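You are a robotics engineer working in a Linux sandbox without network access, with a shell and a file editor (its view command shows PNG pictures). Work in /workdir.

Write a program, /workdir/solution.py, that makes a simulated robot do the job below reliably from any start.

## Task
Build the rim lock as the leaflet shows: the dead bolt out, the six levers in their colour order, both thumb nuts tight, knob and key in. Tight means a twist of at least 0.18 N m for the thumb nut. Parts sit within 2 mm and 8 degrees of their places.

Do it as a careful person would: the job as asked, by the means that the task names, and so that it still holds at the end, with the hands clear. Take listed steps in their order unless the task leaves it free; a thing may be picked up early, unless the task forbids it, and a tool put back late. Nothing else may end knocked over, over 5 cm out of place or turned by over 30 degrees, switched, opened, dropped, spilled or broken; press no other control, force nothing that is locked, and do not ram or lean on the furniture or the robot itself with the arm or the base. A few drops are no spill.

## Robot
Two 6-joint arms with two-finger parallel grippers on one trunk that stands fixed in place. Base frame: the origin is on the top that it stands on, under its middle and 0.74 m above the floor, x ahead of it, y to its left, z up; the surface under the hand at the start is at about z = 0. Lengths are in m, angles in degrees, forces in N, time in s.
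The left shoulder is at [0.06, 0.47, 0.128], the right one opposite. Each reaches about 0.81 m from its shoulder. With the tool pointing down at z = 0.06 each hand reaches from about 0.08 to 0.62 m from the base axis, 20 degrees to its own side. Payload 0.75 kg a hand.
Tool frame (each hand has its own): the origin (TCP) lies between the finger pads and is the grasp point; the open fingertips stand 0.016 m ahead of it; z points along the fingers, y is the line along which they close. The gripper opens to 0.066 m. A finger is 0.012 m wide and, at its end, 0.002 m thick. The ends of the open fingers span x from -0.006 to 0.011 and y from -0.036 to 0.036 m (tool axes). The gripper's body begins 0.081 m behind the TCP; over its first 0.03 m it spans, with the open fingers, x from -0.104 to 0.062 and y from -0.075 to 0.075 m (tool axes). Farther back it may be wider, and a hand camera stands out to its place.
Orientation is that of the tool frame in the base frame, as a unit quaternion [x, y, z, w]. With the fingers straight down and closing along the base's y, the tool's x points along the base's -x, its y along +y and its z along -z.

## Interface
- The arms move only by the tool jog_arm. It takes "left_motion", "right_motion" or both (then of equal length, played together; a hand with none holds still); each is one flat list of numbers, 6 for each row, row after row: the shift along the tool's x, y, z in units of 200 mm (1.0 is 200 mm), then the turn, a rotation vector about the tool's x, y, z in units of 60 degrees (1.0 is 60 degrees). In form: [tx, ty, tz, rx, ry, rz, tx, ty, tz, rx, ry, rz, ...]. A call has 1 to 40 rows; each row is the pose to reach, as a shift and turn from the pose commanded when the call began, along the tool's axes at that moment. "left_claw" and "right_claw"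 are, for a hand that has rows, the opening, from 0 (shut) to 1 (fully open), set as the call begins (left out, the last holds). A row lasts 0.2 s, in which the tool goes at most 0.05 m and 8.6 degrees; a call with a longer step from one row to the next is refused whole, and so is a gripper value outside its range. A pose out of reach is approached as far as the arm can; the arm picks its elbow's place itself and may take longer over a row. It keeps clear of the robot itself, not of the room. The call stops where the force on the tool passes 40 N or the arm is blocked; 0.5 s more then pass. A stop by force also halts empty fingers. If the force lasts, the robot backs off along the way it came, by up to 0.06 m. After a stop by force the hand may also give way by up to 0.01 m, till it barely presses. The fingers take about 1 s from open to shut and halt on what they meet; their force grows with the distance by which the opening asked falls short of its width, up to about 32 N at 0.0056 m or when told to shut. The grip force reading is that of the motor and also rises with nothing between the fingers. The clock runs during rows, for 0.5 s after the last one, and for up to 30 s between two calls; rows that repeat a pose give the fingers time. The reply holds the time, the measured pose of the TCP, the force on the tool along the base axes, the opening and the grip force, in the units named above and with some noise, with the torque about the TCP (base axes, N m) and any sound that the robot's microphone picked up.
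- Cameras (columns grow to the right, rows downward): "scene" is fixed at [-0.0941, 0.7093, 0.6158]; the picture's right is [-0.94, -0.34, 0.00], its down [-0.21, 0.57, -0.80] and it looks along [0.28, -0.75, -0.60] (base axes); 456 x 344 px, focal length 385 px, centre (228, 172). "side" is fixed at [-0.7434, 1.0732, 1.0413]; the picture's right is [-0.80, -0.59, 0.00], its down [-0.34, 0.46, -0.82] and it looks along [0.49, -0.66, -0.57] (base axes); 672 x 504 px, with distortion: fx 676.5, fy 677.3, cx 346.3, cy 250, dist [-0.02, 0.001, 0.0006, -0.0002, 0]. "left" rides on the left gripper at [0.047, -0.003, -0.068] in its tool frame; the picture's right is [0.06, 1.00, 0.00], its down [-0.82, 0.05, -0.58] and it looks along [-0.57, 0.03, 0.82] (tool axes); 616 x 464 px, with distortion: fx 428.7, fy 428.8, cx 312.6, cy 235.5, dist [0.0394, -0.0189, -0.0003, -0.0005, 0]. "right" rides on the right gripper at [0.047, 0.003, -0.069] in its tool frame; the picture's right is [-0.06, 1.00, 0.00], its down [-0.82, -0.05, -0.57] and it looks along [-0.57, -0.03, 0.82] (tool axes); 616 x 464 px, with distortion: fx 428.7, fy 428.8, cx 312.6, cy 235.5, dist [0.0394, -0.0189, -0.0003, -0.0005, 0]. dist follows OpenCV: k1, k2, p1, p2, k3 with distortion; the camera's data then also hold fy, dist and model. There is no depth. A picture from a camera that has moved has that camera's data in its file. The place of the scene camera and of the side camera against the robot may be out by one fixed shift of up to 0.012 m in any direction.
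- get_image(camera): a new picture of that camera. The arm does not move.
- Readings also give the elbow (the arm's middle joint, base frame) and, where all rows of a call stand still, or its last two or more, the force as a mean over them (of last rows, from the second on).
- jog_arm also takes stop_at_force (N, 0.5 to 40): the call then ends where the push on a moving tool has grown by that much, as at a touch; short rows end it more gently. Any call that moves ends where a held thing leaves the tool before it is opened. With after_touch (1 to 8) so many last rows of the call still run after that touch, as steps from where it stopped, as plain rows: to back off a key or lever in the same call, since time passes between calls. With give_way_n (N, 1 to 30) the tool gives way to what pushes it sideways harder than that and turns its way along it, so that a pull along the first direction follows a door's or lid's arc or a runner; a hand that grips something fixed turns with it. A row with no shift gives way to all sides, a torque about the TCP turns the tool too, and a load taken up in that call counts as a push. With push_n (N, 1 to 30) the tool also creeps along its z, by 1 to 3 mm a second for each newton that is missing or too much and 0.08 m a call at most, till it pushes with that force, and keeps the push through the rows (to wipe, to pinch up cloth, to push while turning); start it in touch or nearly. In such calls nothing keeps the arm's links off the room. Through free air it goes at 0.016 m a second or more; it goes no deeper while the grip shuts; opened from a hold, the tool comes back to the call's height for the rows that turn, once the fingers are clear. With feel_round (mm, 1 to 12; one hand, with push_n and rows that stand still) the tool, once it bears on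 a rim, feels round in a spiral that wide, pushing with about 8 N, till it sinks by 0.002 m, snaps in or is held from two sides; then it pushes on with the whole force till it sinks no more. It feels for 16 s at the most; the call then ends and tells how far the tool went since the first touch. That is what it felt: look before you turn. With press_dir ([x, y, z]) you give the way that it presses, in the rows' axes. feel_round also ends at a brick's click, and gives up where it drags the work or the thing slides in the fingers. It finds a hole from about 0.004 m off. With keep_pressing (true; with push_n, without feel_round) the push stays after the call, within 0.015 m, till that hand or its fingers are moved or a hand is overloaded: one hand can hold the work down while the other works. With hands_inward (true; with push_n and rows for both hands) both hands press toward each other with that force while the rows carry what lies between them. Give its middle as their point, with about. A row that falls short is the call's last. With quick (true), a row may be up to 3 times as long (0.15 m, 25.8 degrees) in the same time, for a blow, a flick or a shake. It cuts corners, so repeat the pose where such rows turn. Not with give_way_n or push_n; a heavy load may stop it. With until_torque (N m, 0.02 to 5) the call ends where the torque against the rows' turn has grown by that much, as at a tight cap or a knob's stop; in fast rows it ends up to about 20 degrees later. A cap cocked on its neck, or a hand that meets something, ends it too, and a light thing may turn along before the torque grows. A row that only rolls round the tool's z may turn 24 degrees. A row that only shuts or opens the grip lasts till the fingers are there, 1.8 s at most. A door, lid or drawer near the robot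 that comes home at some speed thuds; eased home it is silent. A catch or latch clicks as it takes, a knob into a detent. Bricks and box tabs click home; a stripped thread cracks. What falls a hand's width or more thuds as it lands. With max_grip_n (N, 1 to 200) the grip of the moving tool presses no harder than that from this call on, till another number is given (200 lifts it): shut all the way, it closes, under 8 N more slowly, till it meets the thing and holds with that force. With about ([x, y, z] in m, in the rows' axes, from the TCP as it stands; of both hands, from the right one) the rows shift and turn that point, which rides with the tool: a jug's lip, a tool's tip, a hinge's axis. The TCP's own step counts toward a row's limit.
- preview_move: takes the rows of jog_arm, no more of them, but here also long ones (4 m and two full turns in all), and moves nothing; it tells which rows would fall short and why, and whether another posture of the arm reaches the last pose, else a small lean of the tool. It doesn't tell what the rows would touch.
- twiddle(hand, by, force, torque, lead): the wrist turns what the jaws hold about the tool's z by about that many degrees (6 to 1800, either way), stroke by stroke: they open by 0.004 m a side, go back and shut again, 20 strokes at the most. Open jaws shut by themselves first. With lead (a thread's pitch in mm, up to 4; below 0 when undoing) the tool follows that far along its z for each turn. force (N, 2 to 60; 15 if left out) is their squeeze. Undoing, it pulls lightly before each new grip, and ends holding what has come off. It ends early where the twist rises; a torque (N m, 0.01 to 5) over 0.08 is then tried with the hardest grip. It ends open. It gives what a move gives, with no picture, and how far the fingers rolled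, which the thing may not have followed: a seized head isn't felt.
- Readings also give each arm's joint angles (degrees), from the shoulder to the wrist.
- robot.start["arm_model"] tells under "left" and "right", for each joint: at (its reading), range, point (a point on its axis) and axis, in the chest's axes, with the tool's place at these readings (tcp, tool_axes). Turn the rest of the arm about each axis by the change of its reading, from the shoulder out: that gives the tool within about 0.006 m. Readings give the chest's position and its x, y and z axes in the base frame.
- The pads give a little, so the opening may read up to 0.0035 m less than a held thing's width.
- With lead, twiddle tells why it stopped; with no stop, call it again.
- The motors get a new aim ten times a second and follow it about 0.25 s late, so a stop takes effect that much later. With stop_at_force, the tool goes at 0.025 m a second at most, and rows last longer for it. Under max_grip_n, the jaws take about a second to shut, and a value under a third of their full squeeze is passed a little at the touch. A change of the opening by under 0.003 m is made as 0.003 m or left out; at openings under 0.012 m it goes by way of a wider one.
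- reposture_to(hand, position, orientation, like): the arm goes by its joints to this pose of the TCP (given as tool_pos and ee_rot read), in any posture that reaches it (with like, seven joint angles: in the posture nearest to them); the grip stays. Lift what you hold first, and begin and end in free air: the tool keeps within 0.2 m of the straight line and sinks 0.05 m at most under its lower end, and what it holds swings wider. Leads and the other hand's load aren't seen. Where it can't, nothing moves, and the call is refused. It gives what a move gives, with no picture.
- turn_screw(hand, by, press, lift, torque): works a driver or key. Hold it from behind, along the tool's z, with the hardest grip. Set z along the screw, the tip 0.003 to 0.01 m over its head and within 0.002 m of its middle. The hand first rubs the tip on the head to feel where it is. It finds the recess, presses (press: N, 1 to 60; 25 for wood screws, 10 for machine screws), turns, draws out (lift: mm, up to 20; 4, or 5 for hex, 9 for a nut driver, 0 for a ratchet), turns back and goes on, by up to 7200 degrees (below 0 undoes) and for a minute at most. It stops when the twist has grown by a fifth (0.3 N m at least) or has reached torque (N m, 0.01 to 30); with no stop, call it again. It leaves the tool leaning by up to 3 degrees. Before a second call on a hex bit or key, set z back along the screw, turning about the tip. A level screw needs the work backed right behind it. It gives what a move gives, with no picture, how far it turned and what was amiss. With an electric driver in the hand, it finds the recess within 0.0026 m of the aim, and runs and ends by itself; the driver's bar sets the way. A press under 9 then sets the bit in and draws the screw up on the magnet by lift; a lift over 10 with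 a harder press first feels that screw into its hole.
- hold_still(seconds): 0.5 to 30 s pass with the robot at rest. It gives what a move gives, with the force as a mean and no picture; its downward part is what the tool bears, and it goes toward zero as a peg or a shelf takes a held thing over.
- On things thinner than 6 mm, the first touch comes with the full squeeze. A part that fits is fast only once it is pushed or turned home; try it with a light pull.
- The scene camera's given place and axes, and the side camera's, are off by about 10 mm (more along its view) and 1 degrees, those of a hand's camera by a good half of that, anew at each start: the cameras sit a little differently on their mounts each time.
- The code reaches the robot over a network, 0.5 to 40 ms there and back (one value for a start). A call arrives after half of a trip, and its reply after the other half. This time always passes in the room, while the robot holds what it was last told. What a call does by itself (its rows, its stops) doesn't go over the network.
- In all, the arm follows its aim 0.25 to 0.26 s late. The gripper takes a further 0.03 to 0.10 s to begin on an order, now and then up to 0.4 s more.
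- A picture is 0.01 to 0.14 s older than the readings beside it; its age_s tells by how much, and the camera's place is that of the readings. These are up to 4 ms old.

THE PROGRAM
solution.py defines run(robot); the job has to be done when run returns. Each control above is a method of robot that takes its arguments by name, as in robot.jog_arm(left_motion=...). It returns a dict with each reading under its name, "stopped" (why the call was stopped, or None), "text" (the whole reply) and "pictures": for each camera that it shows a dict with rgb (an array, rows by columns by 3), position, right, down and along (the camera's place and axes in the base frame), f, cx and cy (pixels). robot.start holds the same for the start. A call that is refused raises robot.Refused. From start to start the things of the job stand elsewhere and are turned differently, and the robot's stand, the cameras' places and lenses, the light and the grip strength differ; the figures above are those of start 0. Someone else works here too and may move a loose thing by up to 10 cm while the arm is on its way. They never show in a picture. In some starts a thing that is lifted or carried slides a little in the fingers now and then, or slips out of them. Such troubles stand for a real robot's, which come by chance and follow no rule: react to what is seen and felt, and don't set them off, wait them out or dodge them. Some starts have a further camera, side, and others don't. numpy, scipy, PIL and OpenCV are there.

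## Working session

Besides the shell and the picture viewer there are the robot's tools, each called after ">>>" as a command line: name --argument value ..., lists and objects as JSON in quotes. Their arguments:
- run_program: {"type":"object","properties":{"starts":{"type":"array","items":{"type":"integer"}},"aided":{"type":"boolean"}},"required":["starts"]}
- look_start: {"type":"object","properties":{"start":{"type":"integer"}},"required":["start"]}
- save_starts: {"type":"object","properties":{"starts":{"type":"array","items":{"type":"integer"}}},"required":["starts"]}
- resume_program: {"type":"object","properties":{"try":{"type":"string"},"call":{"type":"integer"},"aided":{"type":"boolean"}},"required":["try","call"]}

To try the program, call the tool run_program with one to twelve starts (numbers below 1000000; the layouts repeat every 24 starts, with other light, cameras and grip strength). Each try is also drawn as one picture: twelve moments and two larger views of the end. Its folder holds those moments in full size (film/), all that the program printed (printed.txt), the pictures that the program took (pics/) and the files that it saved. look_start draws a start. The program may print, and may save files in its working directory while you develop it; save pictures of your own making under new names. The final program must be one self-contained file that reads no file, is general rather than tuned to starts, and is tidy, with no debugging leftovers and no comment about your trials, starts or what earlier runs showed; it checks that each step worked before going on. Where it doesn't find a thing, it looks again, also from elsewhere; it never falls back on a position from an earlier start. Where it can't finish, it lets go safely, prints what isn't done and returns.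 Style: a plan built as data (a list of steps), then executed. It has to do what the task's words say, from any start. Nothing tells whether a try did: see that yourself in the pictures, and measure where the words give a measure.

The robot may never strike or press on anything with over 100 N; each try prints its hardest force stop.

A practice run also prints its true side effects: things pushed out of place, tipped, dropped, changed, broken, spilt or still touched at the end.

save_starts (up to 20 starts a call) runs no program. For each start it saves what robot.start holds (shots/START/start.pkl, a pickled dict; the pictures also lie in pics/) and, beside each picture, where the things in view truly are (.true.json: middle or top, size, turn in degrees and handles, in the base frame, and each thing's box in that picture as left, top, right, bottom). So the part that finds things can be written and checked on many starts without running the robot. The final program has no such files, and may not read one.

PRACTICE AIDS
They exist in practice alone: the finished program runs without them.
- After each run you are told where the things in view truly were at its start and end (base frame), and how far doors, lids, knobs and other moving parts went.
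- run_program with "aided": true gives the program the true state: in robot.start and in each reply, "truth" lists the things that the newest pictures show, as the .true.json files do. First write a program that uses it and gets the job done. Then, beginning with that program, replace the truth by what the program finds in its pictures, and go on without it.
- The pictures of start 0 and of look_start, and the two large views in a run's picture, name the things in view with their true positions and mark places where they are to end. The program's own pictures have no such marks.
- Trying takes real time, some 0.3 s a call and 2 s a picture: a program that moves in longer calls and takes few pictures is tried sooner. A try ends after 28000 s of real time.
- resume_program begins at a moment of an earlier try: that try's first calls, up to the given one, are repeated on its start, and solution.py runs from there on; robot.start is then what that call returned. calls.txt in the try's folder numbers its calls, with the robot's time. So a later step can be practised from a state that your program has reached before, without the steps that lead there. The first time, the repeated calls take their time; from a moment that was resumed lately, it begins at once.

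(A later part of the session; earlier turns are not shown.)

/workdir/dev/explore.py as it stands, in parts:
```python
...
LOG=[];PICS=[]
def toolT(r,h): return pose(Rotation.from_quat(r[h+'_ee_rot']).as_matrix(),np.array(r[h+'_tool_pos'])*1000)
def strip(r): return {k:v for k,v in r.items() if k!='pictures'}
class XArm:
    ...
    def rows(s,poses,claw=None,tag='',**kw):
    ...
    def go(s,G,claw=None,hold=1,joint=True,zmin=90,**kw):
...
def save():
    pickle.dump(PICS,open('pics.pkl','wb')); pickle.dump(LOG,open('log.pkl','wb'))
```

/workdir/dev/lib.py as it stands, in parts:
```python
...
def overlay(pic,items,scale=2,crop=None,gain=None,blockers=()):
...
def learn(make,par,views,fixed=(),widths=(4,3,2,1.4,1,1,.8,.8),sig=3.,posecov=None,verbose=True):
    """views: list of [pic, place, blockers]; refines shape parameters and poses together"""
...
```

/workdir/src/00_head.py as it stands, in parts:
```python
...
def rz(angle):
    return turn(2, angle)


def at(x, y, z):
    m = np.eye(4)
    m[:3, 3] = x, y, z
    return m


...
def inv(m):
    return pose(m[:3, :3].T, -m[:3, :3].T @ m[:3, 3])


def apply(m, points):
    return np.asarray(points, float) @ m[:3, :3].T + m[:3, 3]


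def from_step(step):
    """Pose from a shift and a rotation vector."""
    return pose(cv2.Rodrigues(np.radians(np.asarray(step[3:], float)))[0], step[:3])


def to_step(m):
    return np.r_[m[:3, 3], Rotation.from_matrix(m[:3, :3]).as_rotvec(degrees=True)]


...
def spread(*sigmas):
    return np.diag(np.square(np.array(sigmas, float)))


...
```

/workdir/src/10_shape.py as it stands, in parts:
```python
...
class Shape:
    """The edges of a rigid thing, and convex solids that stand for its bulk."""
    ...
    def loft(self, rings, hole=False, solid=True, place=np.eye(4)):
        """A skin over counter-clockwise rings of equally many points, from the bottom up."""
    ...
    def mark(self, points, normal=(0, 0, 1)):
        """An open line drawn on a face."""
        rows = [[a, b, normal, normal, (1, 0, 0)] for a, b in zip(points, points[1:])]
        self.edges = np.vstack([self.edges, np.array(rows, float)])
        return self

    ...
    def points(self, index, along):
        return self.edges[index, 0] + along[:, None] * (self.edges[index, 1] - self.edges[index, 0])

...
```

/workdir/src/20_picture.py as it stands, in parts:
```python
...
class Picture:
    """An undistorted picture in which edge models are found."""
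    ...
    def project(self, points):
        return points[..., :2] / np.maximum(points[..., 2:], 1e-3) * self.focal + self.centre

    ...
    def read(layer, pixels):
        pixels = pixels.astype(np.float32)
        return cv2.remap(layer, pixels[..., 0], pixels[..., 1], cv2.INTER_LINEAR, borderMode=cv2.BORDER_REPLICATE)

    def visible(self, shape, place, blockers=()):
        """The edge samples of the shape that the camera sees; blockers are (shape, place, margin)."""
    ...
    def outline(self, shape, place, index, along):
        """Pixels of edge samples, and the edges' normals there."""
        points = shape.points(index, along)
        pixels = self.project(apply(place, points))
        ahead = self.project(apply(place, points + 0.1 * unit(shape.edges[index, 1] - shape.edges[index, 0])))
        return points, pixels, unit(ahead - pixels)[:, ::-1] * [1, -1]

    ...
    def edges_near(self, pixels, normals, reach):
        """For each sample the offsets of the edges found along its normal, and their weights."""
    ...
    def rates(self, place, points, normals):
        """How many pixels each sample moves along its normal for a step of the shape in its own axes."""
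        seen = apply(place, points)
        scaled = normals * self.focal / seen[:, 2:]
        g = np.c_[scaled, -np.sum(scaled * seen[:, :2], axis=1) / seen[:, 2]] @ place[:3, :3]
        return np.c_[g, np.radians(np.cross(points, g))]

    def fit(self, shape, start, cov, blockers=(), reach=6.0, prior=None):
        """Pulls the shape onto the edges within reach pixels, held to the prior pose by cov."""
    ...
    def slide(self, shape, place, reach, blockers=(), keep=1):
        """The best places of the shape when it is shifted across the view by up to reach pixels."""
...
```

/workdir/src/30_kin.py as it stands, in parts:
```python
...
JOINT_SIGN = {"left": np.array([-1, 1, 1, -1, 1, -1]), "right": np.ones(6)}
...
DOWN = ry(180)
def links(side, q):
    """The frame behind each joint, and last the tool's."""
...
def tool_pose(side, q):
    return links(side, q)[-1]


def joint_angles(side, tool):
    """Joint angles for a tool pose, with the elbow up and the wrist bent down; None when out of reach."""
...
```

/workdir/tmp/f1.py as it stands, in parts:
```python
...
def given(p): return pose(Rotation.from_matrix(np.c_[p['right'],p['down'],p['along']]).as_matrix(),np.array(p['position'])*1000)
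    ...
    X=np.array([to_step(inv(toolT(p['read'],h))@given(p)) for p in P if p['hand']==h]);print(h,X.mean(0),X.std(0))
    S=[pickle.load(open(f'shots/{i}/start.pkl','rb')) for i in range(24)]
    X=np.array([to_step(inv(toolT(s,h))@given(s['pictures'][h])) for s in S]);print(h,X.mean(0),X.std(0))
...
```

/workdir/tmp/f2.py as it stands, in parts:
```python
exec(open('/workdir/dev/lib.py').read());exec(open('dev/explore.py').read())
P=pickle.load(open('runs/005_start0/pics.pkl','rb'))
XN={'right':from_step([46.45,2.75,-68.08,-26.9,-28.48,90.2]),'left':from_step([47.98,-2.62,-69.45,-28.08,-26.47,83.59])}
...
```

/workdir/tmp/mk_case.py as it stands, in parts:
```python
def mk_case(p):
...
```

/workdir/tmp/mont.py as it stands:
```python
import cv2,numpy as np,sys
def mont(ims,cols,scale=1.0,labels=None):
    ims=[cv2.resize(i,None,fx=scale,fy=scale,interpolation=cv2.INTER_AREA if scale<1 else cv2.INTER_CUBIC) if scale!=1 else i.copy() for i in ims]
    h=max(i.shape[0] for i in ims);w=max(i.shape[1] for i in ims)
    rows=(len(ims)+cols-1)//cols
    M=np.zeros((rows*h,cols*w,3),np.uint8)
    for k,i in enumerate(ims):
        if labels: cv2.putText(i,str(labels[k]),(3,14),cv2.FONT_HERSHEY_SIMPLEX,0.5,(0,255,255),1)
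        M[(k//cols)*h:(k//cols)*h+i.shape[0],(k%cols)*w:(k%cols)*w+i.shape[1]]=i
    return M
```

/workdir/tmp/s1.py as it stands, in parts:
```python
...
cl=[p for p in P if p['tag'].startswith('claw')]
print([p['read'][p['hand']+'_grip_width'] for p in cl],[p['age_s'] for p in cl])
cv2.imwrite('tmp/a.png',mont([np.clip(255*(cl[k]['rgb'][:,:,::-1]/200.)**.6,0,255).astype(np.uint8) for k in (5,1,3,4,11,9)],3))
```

```bash
cd /workdir; cat > tmp/f3.py <<'E'
exec(open('/workdir/dev/lib.py').read());exec(open('dev/explore.py').read())
P=pickle.load(open('runs/005_start0/pics.pkl','rb'))
XN={'right':from_step([46.45,2.75,-68.08,-26.9,-28.48,90.2]),'left':from_step([47.98,-2.62,-69.45,-28.08,-26.47,83.59])}
def mk(p,w):
    s=Shape()
    for sg in(1,-1):
        top=[(p['xn2'],p['yi2'],-25),(p['xo2'],p['yo2'],-25),(p['xf2'],p['yo2'],-25),(p['xf2'],p['yf2'],-25)]
        tip=[(p['xn'],p['yi'],p['zn']),(p['xn'],p['yo'],p['zo']),(p['xf'],p['yo'],p['zf']),(p['xf'],p['yf'],p['zf'])]
        R=(np.array([top,tip])+[0,w/2,0])*[1,sg,1]
        n0=len(s.edges);s.loft(R if sg>0 else R[:,::-1],solid=False)
        e=s.edges[n0:];s.edges=np.vstack([s.edges[:n0],e[~((e[:,0,2]==-25)&(e[:,1,2]==-25))]])
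        s.mark([(p['c1'],sg*(w/2+p['c1y']),-25),(p['cx'],sg*(w/2+p['cy']),p['cz']),(p['c2'],sg*(w/2+p['c2y']),-25)],(0,-sg,0))
    return s
par=dict(xn=5,xf=-4.2,zn=16.5,zo=16.5,zf=15.7,yi=0,yf=0,yo=1.7,xn2=11.2,xo2=14,xf2=-19.5,yi2=4.5,yf2=5,yo2=17.8,cx=-1.2,cy=1.7,cz=-2.2,c1=4.1,c1y=4.5,c2=-11.6,c2y=5)
def init(pic,h,par):
    sh=mk(par,66);best=None
    for dz in range(-16,17,4):
        for sc,M in pic.slide(sh,at(0,0,dz)@inv(XN[h]),70,keep=1):
            f=pic.fit(sh,M,spread(3,3,3,.5,.5,.5),reach=8)
            if best is None or f.score>best.score: best=f
    return best
def joint(G,par,widths):
    names=list(par);p0=dict(par)
    for width in widths:
        n=len(names);H=np.eye(n)/4;g=np.array([(p0[k]-par[k])/4 for k in names]);back=[];sc=[]
        cache={}
        for gr in G:
            h,M,views=gr
            A=np.linalg.inv(spread(5,5,5,.5,.5,.5));c=-A@to_step(XN[h]@M);B=np.zeros((6,n))
            for pic,w in views:
                w=round(w,1)
                if w not in cache: cache[w]=(mk(par,w),[mk({**par,k:par[k]+.01},w) for k in names])
                sh,alt=cache[w]
                i,a=pic.visible(sh,M);X,px,nr=pic.outline(sh,M,i,a)
                off,sure=pic.edges_near(px,nr,2.5*width+1)
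                W=sure/(1+(off/width)**2)**2;b=W.argmax(1);r=np.arange(len(i));w_=W[r,b]/(0.25+0.03*np.bincount(i)[i]);o=off[r,b]
                sc.append(np.mean(sure[r,b]*np.exp(-.5*(o/.9)**2)))
                J=pic.rates(M,X,nr);S=np.stack([np.sum((pic.project(apply(M,s.points(i,a)))-px)*nr,1)/.01 for s in alt],1)
                A=A+J.T@(J*w_[:,None]);B+=J.T@(S*w_[:,None]);c+=J.T@(w_*o);H+=S.T@(S*w_[:,None]);g+=S.T@(w_*o)
            Ai=np.linalg.inv(A);H-=B.T@Ai@B;g-=B.T@Ai@c;back.append((Ai,B,c))
        d=np.linalg.solve(H,g)
        for k,x in zip(names,d): par[k]+=x
        for gr,bk in zip(G,back): gr[1]=gr[1]@from_step(bk[0]@(bk[2]-bk[1]@d))
    print({k:round(float(v),2) for k,v in par.items()});print(np.round(sc,2));return par
G=[]
for h in('right','left'):
    cl=[p for p in P if p['tag'].startswith('claw') and p['hand']==h]
    v=[(Picture(p),p['read'][h+'_grip_width']*1000) for p in cl if p['read'][h+'_grip_width']>.005]
    G.append([h,init(v[-1][0],h,par).place,v])
par=joint(G,par,(6,6,4,4,3,2,1.5,1,1))
for i in range(1,24):
    s=pickle.load(open(f'shots/{i}/start.pkl','rb'))
    for h in('right','left'):
        pic=Picture(s['pictures'][h]);G.append([h,init(pic,h,par).place,[(pic,s[h+'_grip_width']*1000)]])
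par=joint(G,par,(3,2,1.5,1,1,1,.8,.8))
D=np.array([to_step(inv(XN[g[0]])@inv(g[1])) for g in G]);print(D[:10]);print(D.mean(0),D.std(0),np.abs(D).max(0))
pickle.dump((par,[g[1] for g in G]),open('tmp/fing.pkl','wb'))
cv2.imwrite('tmp/a.png',mont([overlay(G[a][2][b][0],[(mk(par,G[a][2][b][1]),G[a][1])],1.5,(0,120,616,464),gain=3) for a,b in[(0,4),(1,2),(7,0),(12,0)]],2))
E
python3 tmp/f3.py
```

```text
{'xn': 5.16, 'xf': -4.75, 'zn': 15.94, 'zo': 16.03, 'zf': 15.9, 'yi': -0.04, 'yf': -0.12, 'yo': 1.47, 'xn2': 12.64, 'xo2': 12.99, 'xf2': -19.7, 'yi2': 4.35, 'yf2': 3.99, 'yo2': 19.65, 'cx': -1.24, 'cy': 1.76, 'cz': -1.58, 'c1': 3.13, 'c1y': 4.11, 'c2': -9.85, 'c2y': 4.13}
[0.82 0.78 0.8  0.74 0.78 0.71 0.76 0.76 0.73 0.73]
{'xn': 6.25, 'xf': -3.66, 'zn': 16.42, 'zo': 16.49, 'zf': 16.3, 'yi': -0.01, 'yf': -0.11, 'yo': 1.51, 'xn2': 14.08, 'xo2': 14.48, 'xf2': -18.39, 'yi2': 4.49, 'yf2': 3.94, 'yo2': 19.81, 'cx': -0.05, 'cy': 1.78, 'cz': -1.1, 'c1': 4.53, 'c1y': 4.2, 'c2': -8.62, 'c2y': 4.13}
[0.83 0.78 0.78 0.7  0.79 0.7  0.75 0.75 0.72 0.73 0.77 0.8  0.82 0.8  0.84 0.85 0.85 0.73 0.81 0.77 0.81 0.75 0.77 0.86 0.78 0.79 0.84 0.74 0.82 0.86 0.84 0.79 0.82 0.83 0.88 0.79 0.8  0.84 0.84 0.81 0.88 0.79 0.73
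 0.9  0.82 0.73 0.86 0.76 0.85 0.79 0.88 0.81 0.84 0.86 0.86 0.82]
[[ 6.47 -1.59 -6.67 -0.4   0.41  0.29]
 [ 1.64 -0.33  9.51 -0.26 -0.17 -0.08]
 [ 2.65  0.03 -6.91 -0.06 -0.44  0.72]
 [-4.11 -2.87 -8.61 -0.21  0.18 -0.12]
 [-6.56 -0.65  8.62 -0.02 -0.07 -0.12]
 [ 1.27 -3.89  7.6   0.54 -0.59 -0.1 ]
 [-0.62 -0.1   5.51  0.33 -0.14  0.12]
 [-1.89 -0.46 12.69 -0.01  0.07  0.29]
 [ 3.89 -0.17  3.54  0.01  0.1  -0.44]
 [-5.3   0.54 -0.66 -0.31  0.09  0.01]]
[0.3  1.24 0.57 0.   0.01 0.02] [4.01 3.5  6.49 0.34 0.27 0.31] [10.35  8.92 14.97  0.75  0.59  0.88]
```

View /workdir/tmp/a.png

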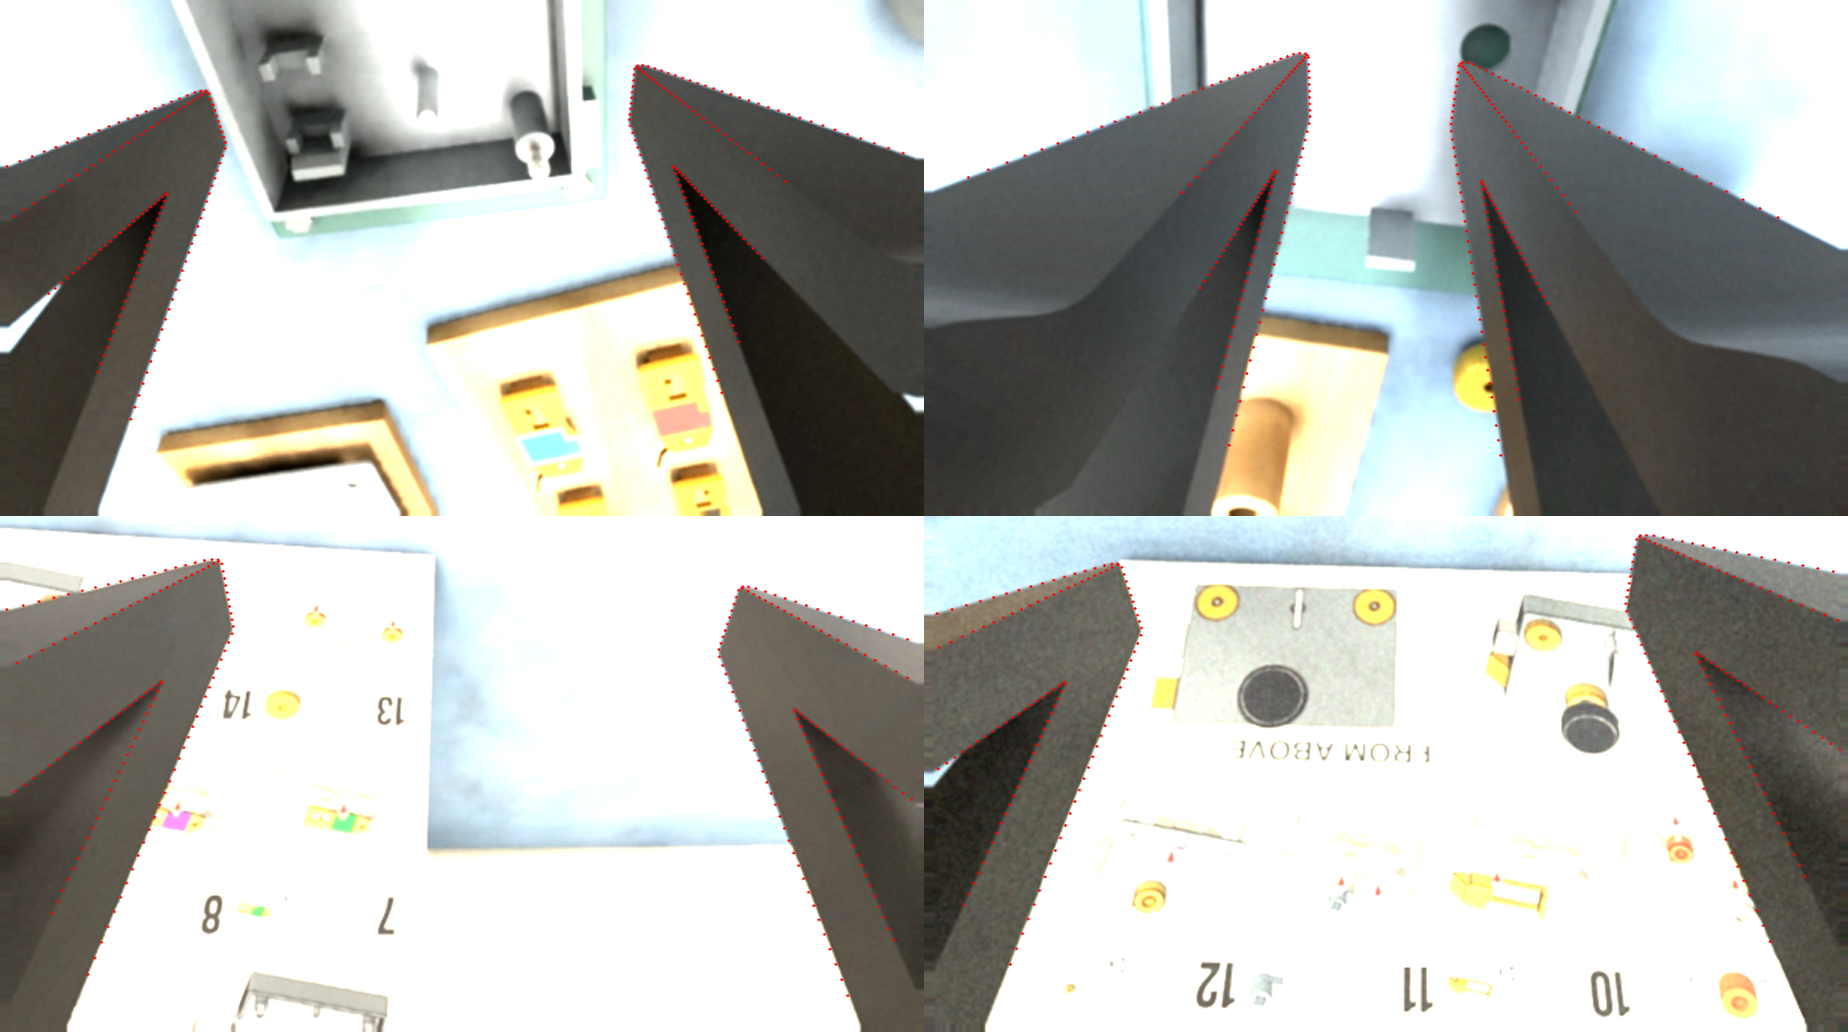

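```bash
cd /workdir; cat > tmp/k1.py <<'E'
exec(open('/workdir/dev/lib.py').read());exec(open('dev/explore.py').read());exec(open('tmp/mk_case.py').read())
P=pickle.load(open('runs/005_start0/pics.pkl','rb'))
par,_=pickle.load(open('tmp/case1.pkl','rb'));par.update(ha=30,Pr=2)
fp,Ms=pickle.load(open('tmp/fing.pkl','rb'));XI={'right':Ms[0],'left':Ms[1]}
def fing(w):
    s=Shape()
    for sg in(1,-1):
        s.corners.append((np.array([(6.3,0,16.5),(6.3,1.5,16.5),(-3.7,1.5,16.3),(-3.7,0,16.3),(18,6.5,-45),(18,28.5,-45),(-25.5,28.5,-45),(-25.5,6,-45)])+[0,w/2,0])*[1,sg,1])
        s.corners.append((np.array([(x,y,z) for x in(-20,16) for y in(5,45) for z in(-22,-50)])+[0,w/2,0])*[1,sg,1])
    return s
sh=mk_case(par);W0=at(185,-15,30)@rz(-90);V=[];keep=[]
XN={'right':from_step([46.45,2.75,-68.08,-26.9,-28.48,90.2]),'left':from_step([47.98,-2.62,-69.45,-28.08,-26.47,83.59])}
for k,p in enumerate(P):
    pic=Picture(p);h=p['hand'];bl=[(fing(p['read'][h+'_grip_width']*1000),XI[h],1.)]
    M=XI[h]@inv(pic.given@inv(XN[h]))@W0;best=None
    for yaw in(-4,0,4):
      for dz in(-8,8):
        for sc,M1 in pic.slide(sh,at(0,0,dz)@M@rz(yaw),60,bl,keep=1):
            f=pic.fit(sh,M1,spread(9,9,9,4,4,4),bl,reach=12)
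            if best is None or f.score>best.score: best=f
    if best.score>.5: V.append([pic,best.place,bl]);keep.append(k)
print(len(V),len(P))
idx=[i for i,k in enumerate(keep) if P[k]['tag'] in('wide','first')]
par=learn(mk_case,par,[V[i] for i in idx],fixed=('hx',),widths=(1.4,1,1,.8,.8))
sh=mk_case(par);out=[]
for k,v in zip(keep,V):
    f=v[0].fit(sh,v[1],spread(9,9,9,4,4,4),v[2],reach=2)
    out.append(dict(k=k,tag=P[k]['tag'],hand=P[k]['hand'],place=f.place,info=f.info,given=v[0].given,read=P[k]['read'],nlog=P[k]['nlog'],age=P[k]['age_s']))
pickle.dump((par,out,XI),open('tmp/kin5.pkl','wb'))
E
time python3 tmp/k1.py
cat > tmp/k2.py <<'E'
exec(open('/workdir/dev/lib.py').read());exec(open('dev/explore.py').read())
par,O,XI=pickle.load(open('tmp/kin5.pkl','rb'))
XN={'right':from_step([46.45,2.75,-68.08,-26.9,-28.48,90.2]),'left':from_step([47.98,-2.62,-69.45,-28.08,-26.47,83.59])}
for h in('right','left'):
    S=[o for o in O if o['hand']==h and not o['tag'].startswith('wide') and o['tag']!='first']
    T0=None
    for o in S:
        Tt=rz(-90)@inv(o['place'])@XI[h];Tr=o['given']@inv(XN[h])
        if T0 is None:T0=(Tt,Tr)
        a=(Tt-T0[0])[:3,3];b=(Tr-T0[1])[:3,3]
        print(h,o['tag'],a,b,a-b,to_step(inv(T0[0])@Tt)[3:]-to_step(inv(T0[1])@Tr)[3:])
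E
python3 tmp/k2.py
```

```text
88 88
px=92.18 py=58.19 pz=-26.71 pt=5.40 hy=47.00 hr=4.33 ha=30.50(±0.3) hz=-22.29 bx=69.14 by=53.14 bx1=45.88 by1=29.89 by2=40.00 bz=-16.57 wx=62.06 wy=46.09 ix=58.89 iy=42.90 g0=-17.39 g1=5.39 g2=17.69 g3=38.41 fz=-22.43 fx=62.07 Hx=8.00 Hy=28.00 Hr=6.43 S1=47.02 S2=-48.05 Sy=-33.06 Sr=5.09 Sz=-0.04 Tr=2.22 Tr2=1.59 Tz=12.02 Px=-34.02 Py=-6.00 Pr=1.71 Pz=-0.03 Kx=-2.07 Ky=-29.63 Kr=1.57 Kz=-4.13 a0=-51.16 a1=-47.49 aw=7.10 az=-3.47 cw=7.78 ci=4.99 cz=-9.17 cb=-14.91 c1=-19.51 c2=-43.05 ct=2.38
scores [0.68 0.62 0.68 0.65 0.65 0.72 0.67 0.63 0.67 0.63 0.68 0.72 0.66 0.65 0.66 0.66 0.71 0.64 0.68 0.68 0.69 0.65 0.68 0.66 0.63 0.69 0.68 0.59 0.61 0.68 0.63 0.63 0.62 0.63 0.58 0.7  0.67 0.65 0.71 0.61 0.64 0.71 0.61
 0.61 0.6  0.63]
right claw0.75 [0. 0. 0.] [0. 0. 0.] [0. 0. 0.] [0. 0. 0.]
right claw0.5 [ 0.15 -0.24 -0.08] [ 0.36  0.06 -0.02] [-0.21 -0.3  -0.07] [-0.05 -0.1  -0.03]
right claw0.3 [-0.26  0.08 -0.01] [-0.2   0.21  0.01] [-0.06 -0.14 -0.03] [-0.13 -0.06 -0.04]
right claw0.15 [-0.51 -0.83 -0.01] [-0.37 -0.58 -0.09] [-0.14 -0.24  0.08] [-0.1  -0.05 -0.06]
right claw0 [0.13 0.41 0.07] [ 0.2   0.42 -0.01] [-0.07 -0.01  0.08] [-0.16 -0.01 -0.05]
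right claw1 [-0.23  0.56  0.06] [-0.02  0.45  0.  ] [-0.2   0.11  0.06] [-0.08  0.02 -0.01]
right step0_3 [1.55 0.09 0.05] [ 1.64  0.23 -0.  ] [-0.09 -0.15  0.06] [-0.11  0.01 -0.01]
right step0_7 [ 5.8  -1.    0.53] [ 5.93 -0.99  0.28] [-0.13 -0.01  0.25] [-0.01  0.   -0.01]
right step0_11 [ 5.76 -1.15  0.51] [ 5.93 -1.13  0.35] [-0.16 -0.02  0.16] [-0.01 -0.02 -0.01]
right step0_15 [ 3.39 -0.69  0.49] [ 3.58 -0.48  0.52] [-0.19 -0.21 -0.02] [-0.08 -0.05 -0.02]
right step0_19 [-1.5   1.02  0.54] [-1.4   1.17  0.42] [-0.1  -0.15  0.12] [-0.12  0.03 -0.01]
right step1_3 [-0.68  4.58  7.66] [-0.77  4.47  7.46] [0.09 0.1  0.2 ] [-0.14  0.02 -0.04]
right step1_7 [0.03 8.12 7.01] [0.11 8.29 6.77] [-0.08 -0.16  0.24] [-0.14 -0.01 -0.11]
right step1_11 [0.01 7.9  6.  ] [-0.09  8.15  5.85] [ 0.1  -0.25  0.15] [-0.17 -0.02 -0.11]
right step1_15 [-1.06  3.64  1.59] [-1.05  3.62  1.42] [-0.01  0.01  0.17] [-0.13  0.02 -0.04]
right step1_19 [-1.67  1.25  0.78] [-1.45  1.22  0.52] [-0.22  0.03  0.27] [-0.11  0.01 -0.01]
right step2_3 [-2.28 -1.05  2.47] [-2.17 -1.02  2.35] [-0.1  -0.03  0.12] [-0.06  0.06 -0.01]
right step2_7 [-2.49 -1.5   5.56] [-2.27 -1.1   5.6 ] [-0.21 -0.4  -0.04] [-0.01  0.01 -0.02]
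right step2_11 [-2.01  0.09  6.45] [-1.8   0.17  6.35] [-0.21 -0.08  0.1 ] [-0.07 -0.01 -0.08]
right step2_15 [-1.57  1.69  6.47] [-1.38  1.81  6.51] [-0.2  -0.12 -0.05] [-0.13  0.01 -0.06]
right step2_19 [-1.45  2.16  3.92] [-1.38  2.33  3.73] [-0.08 -0.18  0.19] [-0.16  0.05 -0.04]
left claw0.75 [0. 0. 0.] [0. 0. 0.] [0. 0. 0.] [0. 0. 0.]
left claw0.5 [-0.55  0.1  -0.01] [-0.59  0.    0.08] [ 0.05  0.1  -0.09] [0.04 0.02 0.03]
left claw0.3 [ 0.32 -0.31  0.25] [ 0.4 -0.5  0.6] [-0.08  0.2  -0.35] [0.11 0.01 0.03]
left claw0.15 [-0.29 -0.32  0.23] [-0.37 -0.49  0.17] [0.07 0.17 0.06] [0.1  0.01 0.02]
left claw0 [0.07 0.39 0.34] [0.03 0.33 0.34] [ 0.03  0.06 -0.  ] [ 0.13 -0.07 -0.04]
left claw1 [-0.6   0.52  0.32] [-0.34  0.72  0.47] [-0.26 -0.19 -0.16] [0.   0.02 0.03]
left step0_3 [1.16 0.68 0.72] [1.36 0.85 0.61] [-0.2  -0.17  0.1 ] [0.02 0.02 0.04]
left step0_7 [5.09 1.19 2.53] [5.31 1.28 2.46] [-0.23 -0.1   0.07] [ 0.06 -0.01  0.05]
left step0_11 [5.25 0.65 2.54] [5.46 0.67 2.7 ] [-0.2  -0.03 -0.16] [0.08 0.02 0.04]
left step0_15 [ 2.86 -0.51  2.26] [ 2.76 -0.43  2.44] [ 0.1  -0.08 -0.18] [ 0.07 -0.02  0.06]
left step0_19 [-1.25 -0.04  1.01] [-1.06 -0.17  0.96] [-0.19  0.13  0.06] [0.01 0.02 0.01]
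left step1_3 [-2.54  4.96  1.79] [-2.37  5.12  1.8 ] [-0.17 -0.16 -0.01] [0.02 0.01 0.03]
left step1_7 [-3.55  9.03  0.83] [-3.69  9.09  0.92] [ 0.14 -0.05 -0.09] [0.01 0.02 0.05]
left step1_11 [-3.17  7.62  4.65] [-2.76  7.68  5.26] [-0.41 -0.06 -0.61] [ 0.04 -0.01  0.02]
left step1_15 [-1.73  3.7   9.44] [-1.44  3.91  9.55] [-0.3  -0.22 -0.11] [0.05 0.   0.05]
left step1_19 [-0.85 -0.02 10.38] [-0.64 -0.   10.46] [-0.21 -0.02 -0.08] [-0.02 -0.03  0.04]
left step2_3 [-1.22  1.5  11.42] [-0.95  1.5  11.45] [-0.27 -0.   -0.03] [-0.01  0.01  0.04]
left step2_7 [-1.2   1.5  13.63] [-0.97  1.52 13.68] [-0.23 -0.01 -0.04] [ 0.   -0.02  0.05]
left step2_11 [-0.82 -1.09 14.26] [-0.69 -1.15 14.36] [-0.13  0.07 -0.1 ] [ 0.04 -0.07  0.06]
left step2_15 [-0.57 -2.13 13.68] [-0.42 -2.28 13.86] [-0.14  0.15 -0.18] [ 0.04 -0.06  0.05]
left step2_19 [-0.74 -1.33  8.98] [-0.65 -1.42  9.12] [-0.09  0.09 -0.13] [ 0.07 -0.03  0.04]
real	1m14.199s
user	1m15.307s
sys	0m10.079s
```

```bash
cd /workdir; cat > tmp/k3.py <<'E'
exec(open('/workdir/dev/lib.py').read());exec(open('dev/explore.py').read())
par,O,XI=pickle.load(open('tmp/kin5.pkl','rb'))
XN={'right':from_step([46.45,2.75,-68.08,-26.9,-28.48,90.2]),'left':from_step([47.98,-2.62,-69.45,-28.08,-26.47,83.59])}
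def grav(h,q):
    F=links(h,q);ax=[F[0][:3,2],F[1][:3,1],F[2][:3,1],F[3][:3,2],F[4][:3,1],F[5][:3,2]]
    ms=[(1,.8,apply(F[1],[20,0,200])),(2,.6,apply(F[2],[0,0,150])),(4,.9,apply(F[5],[8,0,90]))]
    return np.array([sum(m*9.81*np.cross(p-F[j][:3,3],[0,0,-1])@ax[j]/1000 for k,m,p in ms if k>=min(j,4)) for j in range(6)])
for h in('right','left'):
    S=[o for o in O if o['hand']==h and (o['tag'] in('wide','first','claw1'))]
    Q=[joint_angles(h,o['given']@inv(XN[h])) for o in S];Gr=[grav(h,q) for q in Q]
    print(h,np.abs(np.array(Q)-[np.array(o['read'][h+'_joint angles'])[[0,1,3,4,5,6]]*JOINT_SIGN[h] for o in S]).max(0))
    for mode in('off','off+tool','off+tool+sag','off+tool+sag+lash','off+tool+sag+gain','off+tool+sag+sin'):
        def res(x,pr=True):
            W=at(185,-15,30)@rz(-90)@from_step(x[:6]);r=[]
            for o,q,g in zip(S,Q,Gr):
                qq=q+x[6:12]+('sag' in mode)*x[18:24]*g+('lash' in mode)*x[24:30]*np.tanh(g/.02)+('gain' in mode)*x[24:30]*(q-np.mean(Q,0))/57+('sin' in mode)*(x[24:30]*np.sin(np.radians(q))+x[30:36]*np.cos(np.radians(q)))
                Tl=tool_pose(h,qq)@from_step(x[12:18]*('tool' in mode))
                r.append(to_step(inv(Tl)@W@inv(o['place'])@XI[h])*[1,1,1,3,3,3])
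            return np.r_[np.ravel(r),x[6:]*.03,x[2:5]*[0.01,3,3]] if pr else np.array(r)/[1,1,1,3,3,3]
        s=least_squares(res,np.zeros(36));x=s.x
        print(mode,res(x,0).std(0),'\n  W',x[:6],'off',x[6:12],'tool',x[12:18],'\n  sag',x[18:24],x[24:30],x[30:] if 'sin' in mode else '')
E
python3 tmp/k3.py
```

```text
right [0.05 0.19 0.28 0.15 0.26 0.15]
off [0.56 0.52 0.35 0.06 0.07 0.09] 
  W [-7.71 -2.39 -2.4  -0.26 -0.29  0.61] off [-0.01  0.14  0.6   1.99 -2.13  3.04] tool [0. 0. 0. 0. 0. 0.] 
  sag [0. 0. 0. 0. 0. 0.] [0. 0. 0. 0. 0. 0.] 
off+tool [0.21 0.23 0.25 0.05 0.06 0.02] 
  W [-8.   -1.35  1.85 -0.09 -0.13  0.59] off [-0.    0.18 -0.14  1.88 -1.6   1.56] tool [ 2.34  0.3  -0.49 -0.   -0.1   1.56] 
  sag [0. 0. 0. 0. 0. 0.] [0. 0. 0. 0. 0. 0.] 
off+tool+sag [0.19 0.22 0.24 0.04 0.07 0.02] 
  W [-8.23 -1.18  1.6  -0.09 -0.13  0.58] off [-0.01  0.27 -0.71  1.88 -1.61  1.56] tool [ 2.36  0.3  -0.33 -0.   -0.09  1.56] 
  sag [-0.   -0.01  0.15  0.03 -0.03 -0.18] [0. 0. 0. 0. 0. 0.] 
off+tool+sag+lash [0.19 0.22 0.24 0.04 0.07 0.02] 
  W [-8.28 -1.37  1.58 -0.08 -0.13  0.6 ] off [ 0.01  0.14 -0.36  1.88 -1.61  1.56] tool [ 2.36  0.3  -0.33 -0.   -0.09  1.57] 
  sag [-0.   -0.01  0.15  0.06 -0.03  0.77] [-0.    0.14 -0.36 -0.01  0.   -0.02] 
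off+tool+sag+gain [0.19 0.22 0.22 0.05 0.05 0.03] 
  W [-8.02 -1.42  2.2  -0.07 -0.08  0.6 ] off [-0.    0.97 -1.4   1.94 -1.53  1.56] tool [ 2.45  0.28  0.09  0.   -0.06  1.56] 
  sag [ 0.   -0.14  0.35  0.91 -0.18 -1.47] [ 0.18  0.69 -0.09  0.75 -0.16  0.01] 
off+tool+sag+sin [0.16 0.18 0.22 0.05 0.05 0.03] 
  W [-9.7  -7.75  2.15 -0.07 -0.08  1.38] off [-0.    1.54 -2.59  1.64 -0.33  1.56] tool [ 2.49  0.26  0.31  0.01 -0.06  1.56] 
  sag [-0.   -0.34  0.65  1.09 -0.36 -1.56] [ 0.8   1.88  0.08  0.97 -1.2   0.03] [0.1  0.11 0.14 0.23 0.19 0.01]
left [0.07 0.08 0.14 0.12 0.11 0.11]
off [0.45 0.46 0.46 0.08 0.08 0.12] 
  W [-6.31 -7.85 -2.21  0.32  0.44 -0.15] off [ 0.01  0.29  0.4   0.04  1.77 -3.87] tool [0. 0. 0. 0. 0. 0.] 
  sag [0. 0. 0. 0. 0. 0.] [0. 0. 0. 0. 0. 0.] 
off+tool [0.18 0.2  0.17 0.04 0.05 0.03] 
  W [-4.67 -9.96  3.47 -0.02 -0.   -0.26] off [ 0.    0.21 -0.31 -0.43  2.33 -1.94] tool [ 2.23 -0.02 -0.28  0.02 -0.12 -1.93] 
  sag [0. 0. 0. 0. 0. 0.] [0. 0. 0. 0. 0. 0.] 
off+tool+sag [0.19 0.19 0.15 0.04 0.04 0.03] 
  W [ -4.88 -10.11   3.14  -0.03   0.02  -0.25] off [ 0.    0.13  0.02 -0.44  2.33 -1.94] tool [ 2.24 -0.02  0.04  0.02 -0.1  -1.94] 
  sag [ 0.    0.01 -0.08  0.11  0.16 -0.46] [0. 0. 0. 0. 0. 0.] 
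off+tool+sag+lash [0.18 0.19 0.15 0.04 0.04 0.03] 
  W [ -4.9  -10.12   3.11  -0.03   0.02  -0.25] off [ 0.    0.07  0.02 -0.44  2.33 -1.94] tool [ 2.23 -0.02  0.06  0.02 -0.11 -1.94] 
  sag [ 0.    0.01 -0.09  0.07  0.08  0.08] [ 0.    0.07  0.02  0.01  0.01 -0.01] 
off+tool+sag+gain [0.18 0.2  0.14 0.04 0.04 0.04] 
  W [ -5.2  -10.44   3.51  -0.04   0.    -0.24] off [ 0.    0.03  0.11 -0.49  2.37 -1.95] tool [ 2.23 -0.03  0.33  0.03 -0.09 -1.95] 
  sag [-0.    0.   -0.09  0.44  0.15 -0.96] [ 0.13  0.01 -0.07  0.28 -0.09  0.  ] 
off+tool+sag+sin [0.16 0.17 0.13 0.04 0.04 0.03] 
  W [-6.51 -4.29  2.58 -0.05 -0.    0.48] off [ 0.    0.99 -1.7  -0.3   2.49 -1.94] tool [ 2.26 -0.04  1.01  0.02 -0.08 -1.94] 
  sag [-0.   -0.35  0.46  0.59 -0.07 -0.25] [-0.62  2.2  -0.17  0.37 -0.13  0.01] [ 0.44  0.69  0.02 -0.17  0.02 -0.03]
```

```bash
cd /workdir; cat > dev/x_fric.py <<'E'
def run(robot):
  try:
    st={'last':robot.start}
    R=XArm(robot,'right',st);L=XArm(robot,'left',st)
    rng=np.random.default_rng(0)
    L.go(at(230,380,230)@DOWN)
    A=R;h='right'
    base=at(175,-40,130)@rz(60)@DOWN
    A.go(base)
    r=robot.reposture_to(hand=h,position=list(base[:3,3]/1000),orientation=list(Rotation.from_matrix(base[:3,:3]).as_quat()))
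    print(r['text'][-250:],r['time_s'],r['right_tool_pos']);st['last']=r;A.C=base.copy();LOG.append((h,[base],strip(r),'repost'))
    q0=joint_angles(h,base)
    def Q(dqs,tag,**kw): return A.rows([tool_pose(h,q0+d) for d in dqs],tag=tag,**kw)
    for k in range(24):
        n=(1,3,8)[k//8];sg=rng.choice([-1,1],6);e=rng.uniform(-.5,.5,6)
        Q([e-2.5*sg*.5,e-2.5*sg],'back')
        Q([e-2.5*sg*(1-(i+1)/n) for i in range(n)],f'ramp{n}')
        if k%4==0: Q([e]*3,'wait')
    Q([np.ones(6)*-2],'back');Q([np.ones(6)*-1,np.zeros(6)],'back')
    for k in range(24): Q([np.ones(6)*.04*(k+1)],'fine')
    for k in range(24):
        e=rng.uniform(-.5,.5,6);mode=k//8
        if mode==0: am=np.linspace(1.6,0,16)*(-1)**np.arange(16)
        elif mode==1: am=np.repeat(np.linspace(1.3,0,10)*(-1)**np.arange(10),2)
        else: am=np.linspace(1.6,0,36)*(-1)**np.arange(36)
        Q([e+a*np.array([1,1,-1,1,1,1]) for a in am],f'dither{mode}')
  finally: save()
E
cat src/00_head.py src/10_shape.py src/20_picture.py src/30_kin.py dev/explore.py dev/x_fric.py > solution.py
```

```text
(no output)
```

>>> run_program --starts '[0]'

```text
start 0: the program ran to its end; ended at 215 s after 107 calls; force stops 0; side effects: none; picture: runs/006_start0/film.png
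truly, at the start (base frame, m): dead bolt middle [0.041, -0.192, 0.031], turned -94.0 degrees; red-marked lever middle [0.099, 0.195, 0.021], turned -79.0 degrees; white-marked lever middle [0.024, 0.28, 0.021], turned -79.0 degrees; blue-marked lever middle [0.156, 0.206, 0.021], turned -79.0 degrees; black-marked lever middle [0.081, 0.291, 0.021], turned -79.0 degrees; green-marked lever middle [0.042, 0.184, 0.021], turned -79.0 degrees; purple-marked lever middle [0.137, 0.302, 0.021], turned -79.0 degrees; key bush middle [0.262, -0.268, 0.017], turned 88.0 degrees; latch bolt middle [0.097, -0.197, 0.029], turned -94.0 degrees; knob follower middle [0.132, -0.358, 0.012], turned 155.0 degrees; latch spring middle [0.035, -0.298, 0.016], turned 176.0 degrees; rim lock cover middle [0.276, 0.269, 0.03], turned -86.0 degrees; door knob middle [0.263, -0.068, 0.034], turned -87.0 degrees; pipe key middle [0.157, -0.23, 0.042], turned -94.0 degrees; thumb nut middle [0.239, -0.138, 0.007], turned 15.0 degrees; thumb nut middle [0.194, -0.426, 0.007], turned -40.0 degrees
truly, at the end (base frame, m): dead bolt middle [0.041, -0.192, 0.031], turned -94.0 degrees; red-marked lever middle [0.099, 0.195, 0.021], turned -79.0 degrees; white-marked lever middle [0.024, 0.28, 0.021], turned -79.0 degrees; blue-marked lever middle [0.156, 0.206, 0.021], turned -79.0 degrees; black-marked lever middle [0.081, 0.291, 0.021], turned -79.0 degrees; green-marked lever middle [0.042, 0.184, 0.021], turned -79.0 degrees; purple-marked lever middle [0.137, 0.302, 0.021], turned -79.0 degrees; key bush middle [0.262, -0.268, 0.017], turned 88.0 degrees; latch bolt middle [0.097, -0.197, 0.029], turned -94.0 degrees; knob follower middle [0.132, -0.358, 0.012], turned 155.0 degrees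; latch spring middle [0.035, -0.298, 0.016], turned 176.0 degrees; rim lock cover middle [0.276, 0.269, 0.03], turned -86.0 degrees; door knob middle [0.263, -0.068, 0.034], turned -87.0 degrees; pipe key middle [0.157, -0.23, 0.042], turned -94.0 degrees; thumb nut middle [0.239, -0.138, 0.007], turned 15.0 degrees; thumb nut middle [0.194, -0.426, 0.007], turned -40.0 degrees
ght_grip_width: 0.0661
right_gripper_force: 0.1
right_joint angles: [75.2, 18.9, 0.0, 84.1, -0.1, 77.5, 15.2]
right_elbow: [0.0993, -0.3219, 0.393]
chest position: [-0.0001, -0.0, 0.128]
chest axes: [[1.0, 0.0, 0.0], [0.0, 1.0, 0.0], [0.0, 0.0, 1.0]] 4.9 [0.1739, -0.0406, 0.1254]
off th: 0.0661
right_gripper_force: 0.2
right_joint angles: [72.3, 18.4, 0.0, 82.0, 2.1, 75.7, 13.1]
right_elbow: [0.106, -0.326, 0.394]
right joints allow a turn about the tool's z of: [160.0, -180.0]
chest position: [-0.0001, -0.0, 0.128]
chest axes: [[1.0, 0.0, 0.0], [0.0, 1.0, 0.0], [0.0, 0.0, 1.0]]
```

```bash
cd /workdir; cat > tmp/s2.py <<'E'
exec(open('/workdir/dev/lib.py').read());exec(open('dev/explore.py').read())
L=pickle.load(open(sys.argv[1]+'/log.pkl','rb'))
def qread(r,h):
    q0=np.array(r[h+'_joint angles'])[[0,1,3,4,5,6]]*JOINT_SIGN[h];M=toolT(r,h);el=np.array(r[h+'_elbow'])*1000
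    def res(q):
        F=links(h,q);return np.r_[(q-q0)/.03,to_step(inv(M)@F[-1])/[.12,.12,.12,.06,.06,.06],(F[2][:3,3]-el)/.12]
    s=least_squares(res,q0,method='lm');return s.x,s.fun
if __name__=='__main__':
  prev=None;F=[]
  for h,ps,r,tag in L[2:]:
    q,f=qread(r,h);c=joint_angles(h,ps[-1]);F.append(f)
    if tag.startswith('ramp'): print(tag,np.sign(c-prev).astype(int),(c-q)*np.sign(c-prev))
    elif tag!='back': print(tag,c-q if tag!='fine' else q-joint_angles(h,L[2][1][0]))
    prev=c
  print(np.std(F,0),np.mean(F,0))
E
python3 tmp/s2.py runs/006_start0
```

```text
repost [-0.16 -0.3  -0.42  0.11  0.26 -0.17]
ramp1 [ 1  1  1 -1 -1 -1] [ 0.22  0.04 -0.37  0.27  0.11  0.33]
wait [ 0.27 -0.13 -0.4  -0.12 -0.03 -0.25]
ramp1 [ 1  1 -1  1  1 -1] [ 0.3  -0.09  1.44 -0.06  0.22  0.14]
ramp1 [-1 -1 -1 -1 -1 -1] [0.31 1.96 0.51 0.29 0.53 0.59]
ramp1 [ 1  1 -1  1  1  1] [-0.05 -0.33  1.06  0.24  0.08  0.35]
ramp1 [-1 -1  1  1 -1  1] [0.12 1.98 0.25 0.29 0.29 0.52]
wait [-0.12 -1.97  0.22  0.29 -0.23  0.31]
ramp1 [-1  1 -1 -1  1  1] [-0.06 -0.45  1.02  0.04  0.13  0.66]
ramp1 [ 1 -1  1 -1  1 -1] [ 0.3   1.88  0.38  0.01  0.09 -0.01]
ramp1 [ 1  1  1 -1  1  1] [ 0.47  0.73  1.09 -0.    0.27  0.53]
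ramp3 [-1 -1 -1  1 -1 -1] [ 0.17 -0.37  0.49  0.42 -0.32  0.22]
wait [-0.16  0.36 -0.21  0.44  0.3  -0.03]
ramp3 [-1 -1 -1  1 -1  1] [ 0.31 -0.2  -0.03  0.33  0.15  0.45]
ramp3 [ 1  1  1  1  1 -1] [0.33 1.6  0.68 0.34 0.52 0.4 ]
ramp3 [-1  1 -1 -1 -1 -1] [ 0.13  1.64  0.26 -0.16 -0.06  0.14]
ramp3 [ 1 -1  1  1 -1  1] [ 0.17 -0.13  0.55  0.45 -0.37  0.44]
wait [0.17 0.13 0.56 0.36 0.36 0.44]
ramp3 [-1 -1 -1  1  1 -1] [ 0.42 -0.19  0.42  0.67  0.59  0.27]
ramp3 [-1  1 -1 -1 -1 -1] [ 0.04  1.65  0.35 -0.21  0.01 -0.11]
ramp3 [-1 -1 -1  1  1  1] [ 0.23 -0.01  0.04  0.4   0.08  0.55]
ramp8 [ 1 -1 -1  1  1 -1] [ 0.33  0.11 -0.06  0.3   0.13  0.3 ]
wait [ 0.33 -0.11  0.06  0.3   0.12 -0.3 ]
ramp8 [-1  1  1 -1  1  1] [ 0.09  1.41  0.99 -0.06  0.13  0.36]
ramp8 [-1 -1 -1  1  1  1] [ 0.3   0.19 -0.34  0.38 -0.05  0.36]
ramp8 [ 1  1  1 -1 -1 -1] [0.41 1.47 1.   0.05 0.13 0.05]
ramp8 [ 1  1  1 -1  1 -1] [ 0.38  1.56  0.85 -0.29  0.34  0.23]
wait [ 0.33  1.56  0.75  0.29  0.34 -0.22]
ramp8 [ 1  1  1 -1  1  1] [ 0.44  1.29  0.98 -0.27  0.37  0.51]
ramp8 [ 1  1  1  1  1 -1] [0.42 1.36 1.18 0.24 0.03 0.11]
ramp8 [-1 -1  1 -1  1  1] [ 0.28 -0.33  0.68 -0.22  0.24  0.31]
fine [-0.37 -1.05 -1.22 -0.31 -0.13 -0.3 ]
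fine [-0.36 -1.05 -1.02 -0.18 -0.13 -0.31]
fine [-0.33 -1.03 -0.63 -0.18 -0.15 -0.3 ]
fine [-0.26 -1.04 -0.63 -0.18 -0.16 -0.23]
fine [-0.27 -1.04 -0.63  0.01  0.15 -0.22]
fine [-0.28 -1.05 -0.62  0.01  0.16 -0.22]
fine [-0.16 -1.07 -0.61 -0.03  0.16 -0.13]
fine [-0.12 -1.06 -0.59 -0.01  0.15 -0.13]
fine [-0.09 -1.04 -0.58  0.11  0.26 -0.1 ]
fine [-0.05 -1.04 -0.48  0.09  0.27 -0.02]
fine [ 0.01 -1.07 -0.24  0.11  0.14 -0.02]
fine [ 0.09 -0.94 -0.23  0.3   0.45  0.06]
fine [ 0.09 -0.94 -0.23  0.28  0.46  0.06]
fine [ 0.09 -0.93 -0.2   0.31  0.35  0.06]
fine [ 0.08 -0.78 -0.07  0.48  0.49  0.09]
fine [ 0.18 -0.7  -0.13  0.38  0.57  0.19]
fine [ 0.25 -0.69 -0.12  0.39  0.57  0.2 ]
fine [ 0.31 -0.52 -0.1   0.49  0.67  0.29]
fine [ 0.33 -0.45 -0.08  0.53  0.75  0.28]
fine [ 0.34 -0.46  0.02  0.53  0.57  0.28]
fine [ 0.34 -0.46  0.02  0.53  0.57  0.28]
fine [ 0.37 -0.24 -0.02  0.71  0.74  0.28]
fine [ 0.48 -0.26  0.    0.63  0.78  0.39]
fine [ 0.48 -0.25 -0.    0.64  0.78  0.39]
dither0 [-0.1   0.7   0.94  0.37 -0.13 -0.04]
dither0 [ 0.19  0.82  0.66  0.35 -0.03  0.28]
dither0 [0.18 0.86 0.23 0.15 0.08 0.31]
dither0 [0.2  0.61 0.68 0.21 0.14 0.32]
dither0 [ 0.11  0.56  0.6   0.29 -0.22  0.12]
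dither0 [0.3  0.65 0.58 0.38 0.05 0.33]
dither0 [ 0.32  0.49  0.69  0.3  -0.26  0.42]
dither0 [0.05 0.69 0.62 0.24 0.16 0.04]
dither1 [ 0.29  0.83  0.31  0.33 -0.11  0.32]
dither1 [ 0.06  0.82  0.82  0.42 -0.41  0.09]
dither1 [ 0.02  0.65  0.98  0.37 -0.26  0.19]
dither1 [ 0.18  0.63  0.47  0.51 -0.14  0.1 ]
dither1 [0.33 0.62 0.89 0.18 0.11 0.25]
dither1 [0.08 0.95 0.66 0.31 0.05 0.25]
dither1 [0.28 0.72 0.54 0.28 0.11 0.35]
dither1 [ 0.32  0.53  0.8   0.23 -0.58  0.11]
dither2 [0.1  0.67 0.69 0.24 0.05 0.01]
dither2 [0.14 0.47 0.9  0.22 0.09 0.11]
dither2 [ 0.13  0.52  0.8   0.3  -0.02  0.12]
dither2 [ 0.26  1.05  0.4   0.34 -0.01  0.29]
dither2 [ 0.15  0.84  0.81  0.27 -0.34  0.23]
dither2 [ 0.09  0.86  0.55  0.26 -0.02  0.09]
dither2 [ 0.11  1.08  0.39  0.17 -0.02  0.13]
dither2 [ 0.14  0.66  0.44  0.34 -0.09  0.16]
[0.94 1.01 0.78 0.59 0.58 0.37 0.8  0.61 0.77 0.86 0.75 0.75 2.24 1.78 2.32] [-0.2   0.63 -0.57  0.03 -0.41  0.31  0.13 -0.04  0.1   0.09  0.58 -0.61 -0.06 -0.83  0.25]
```

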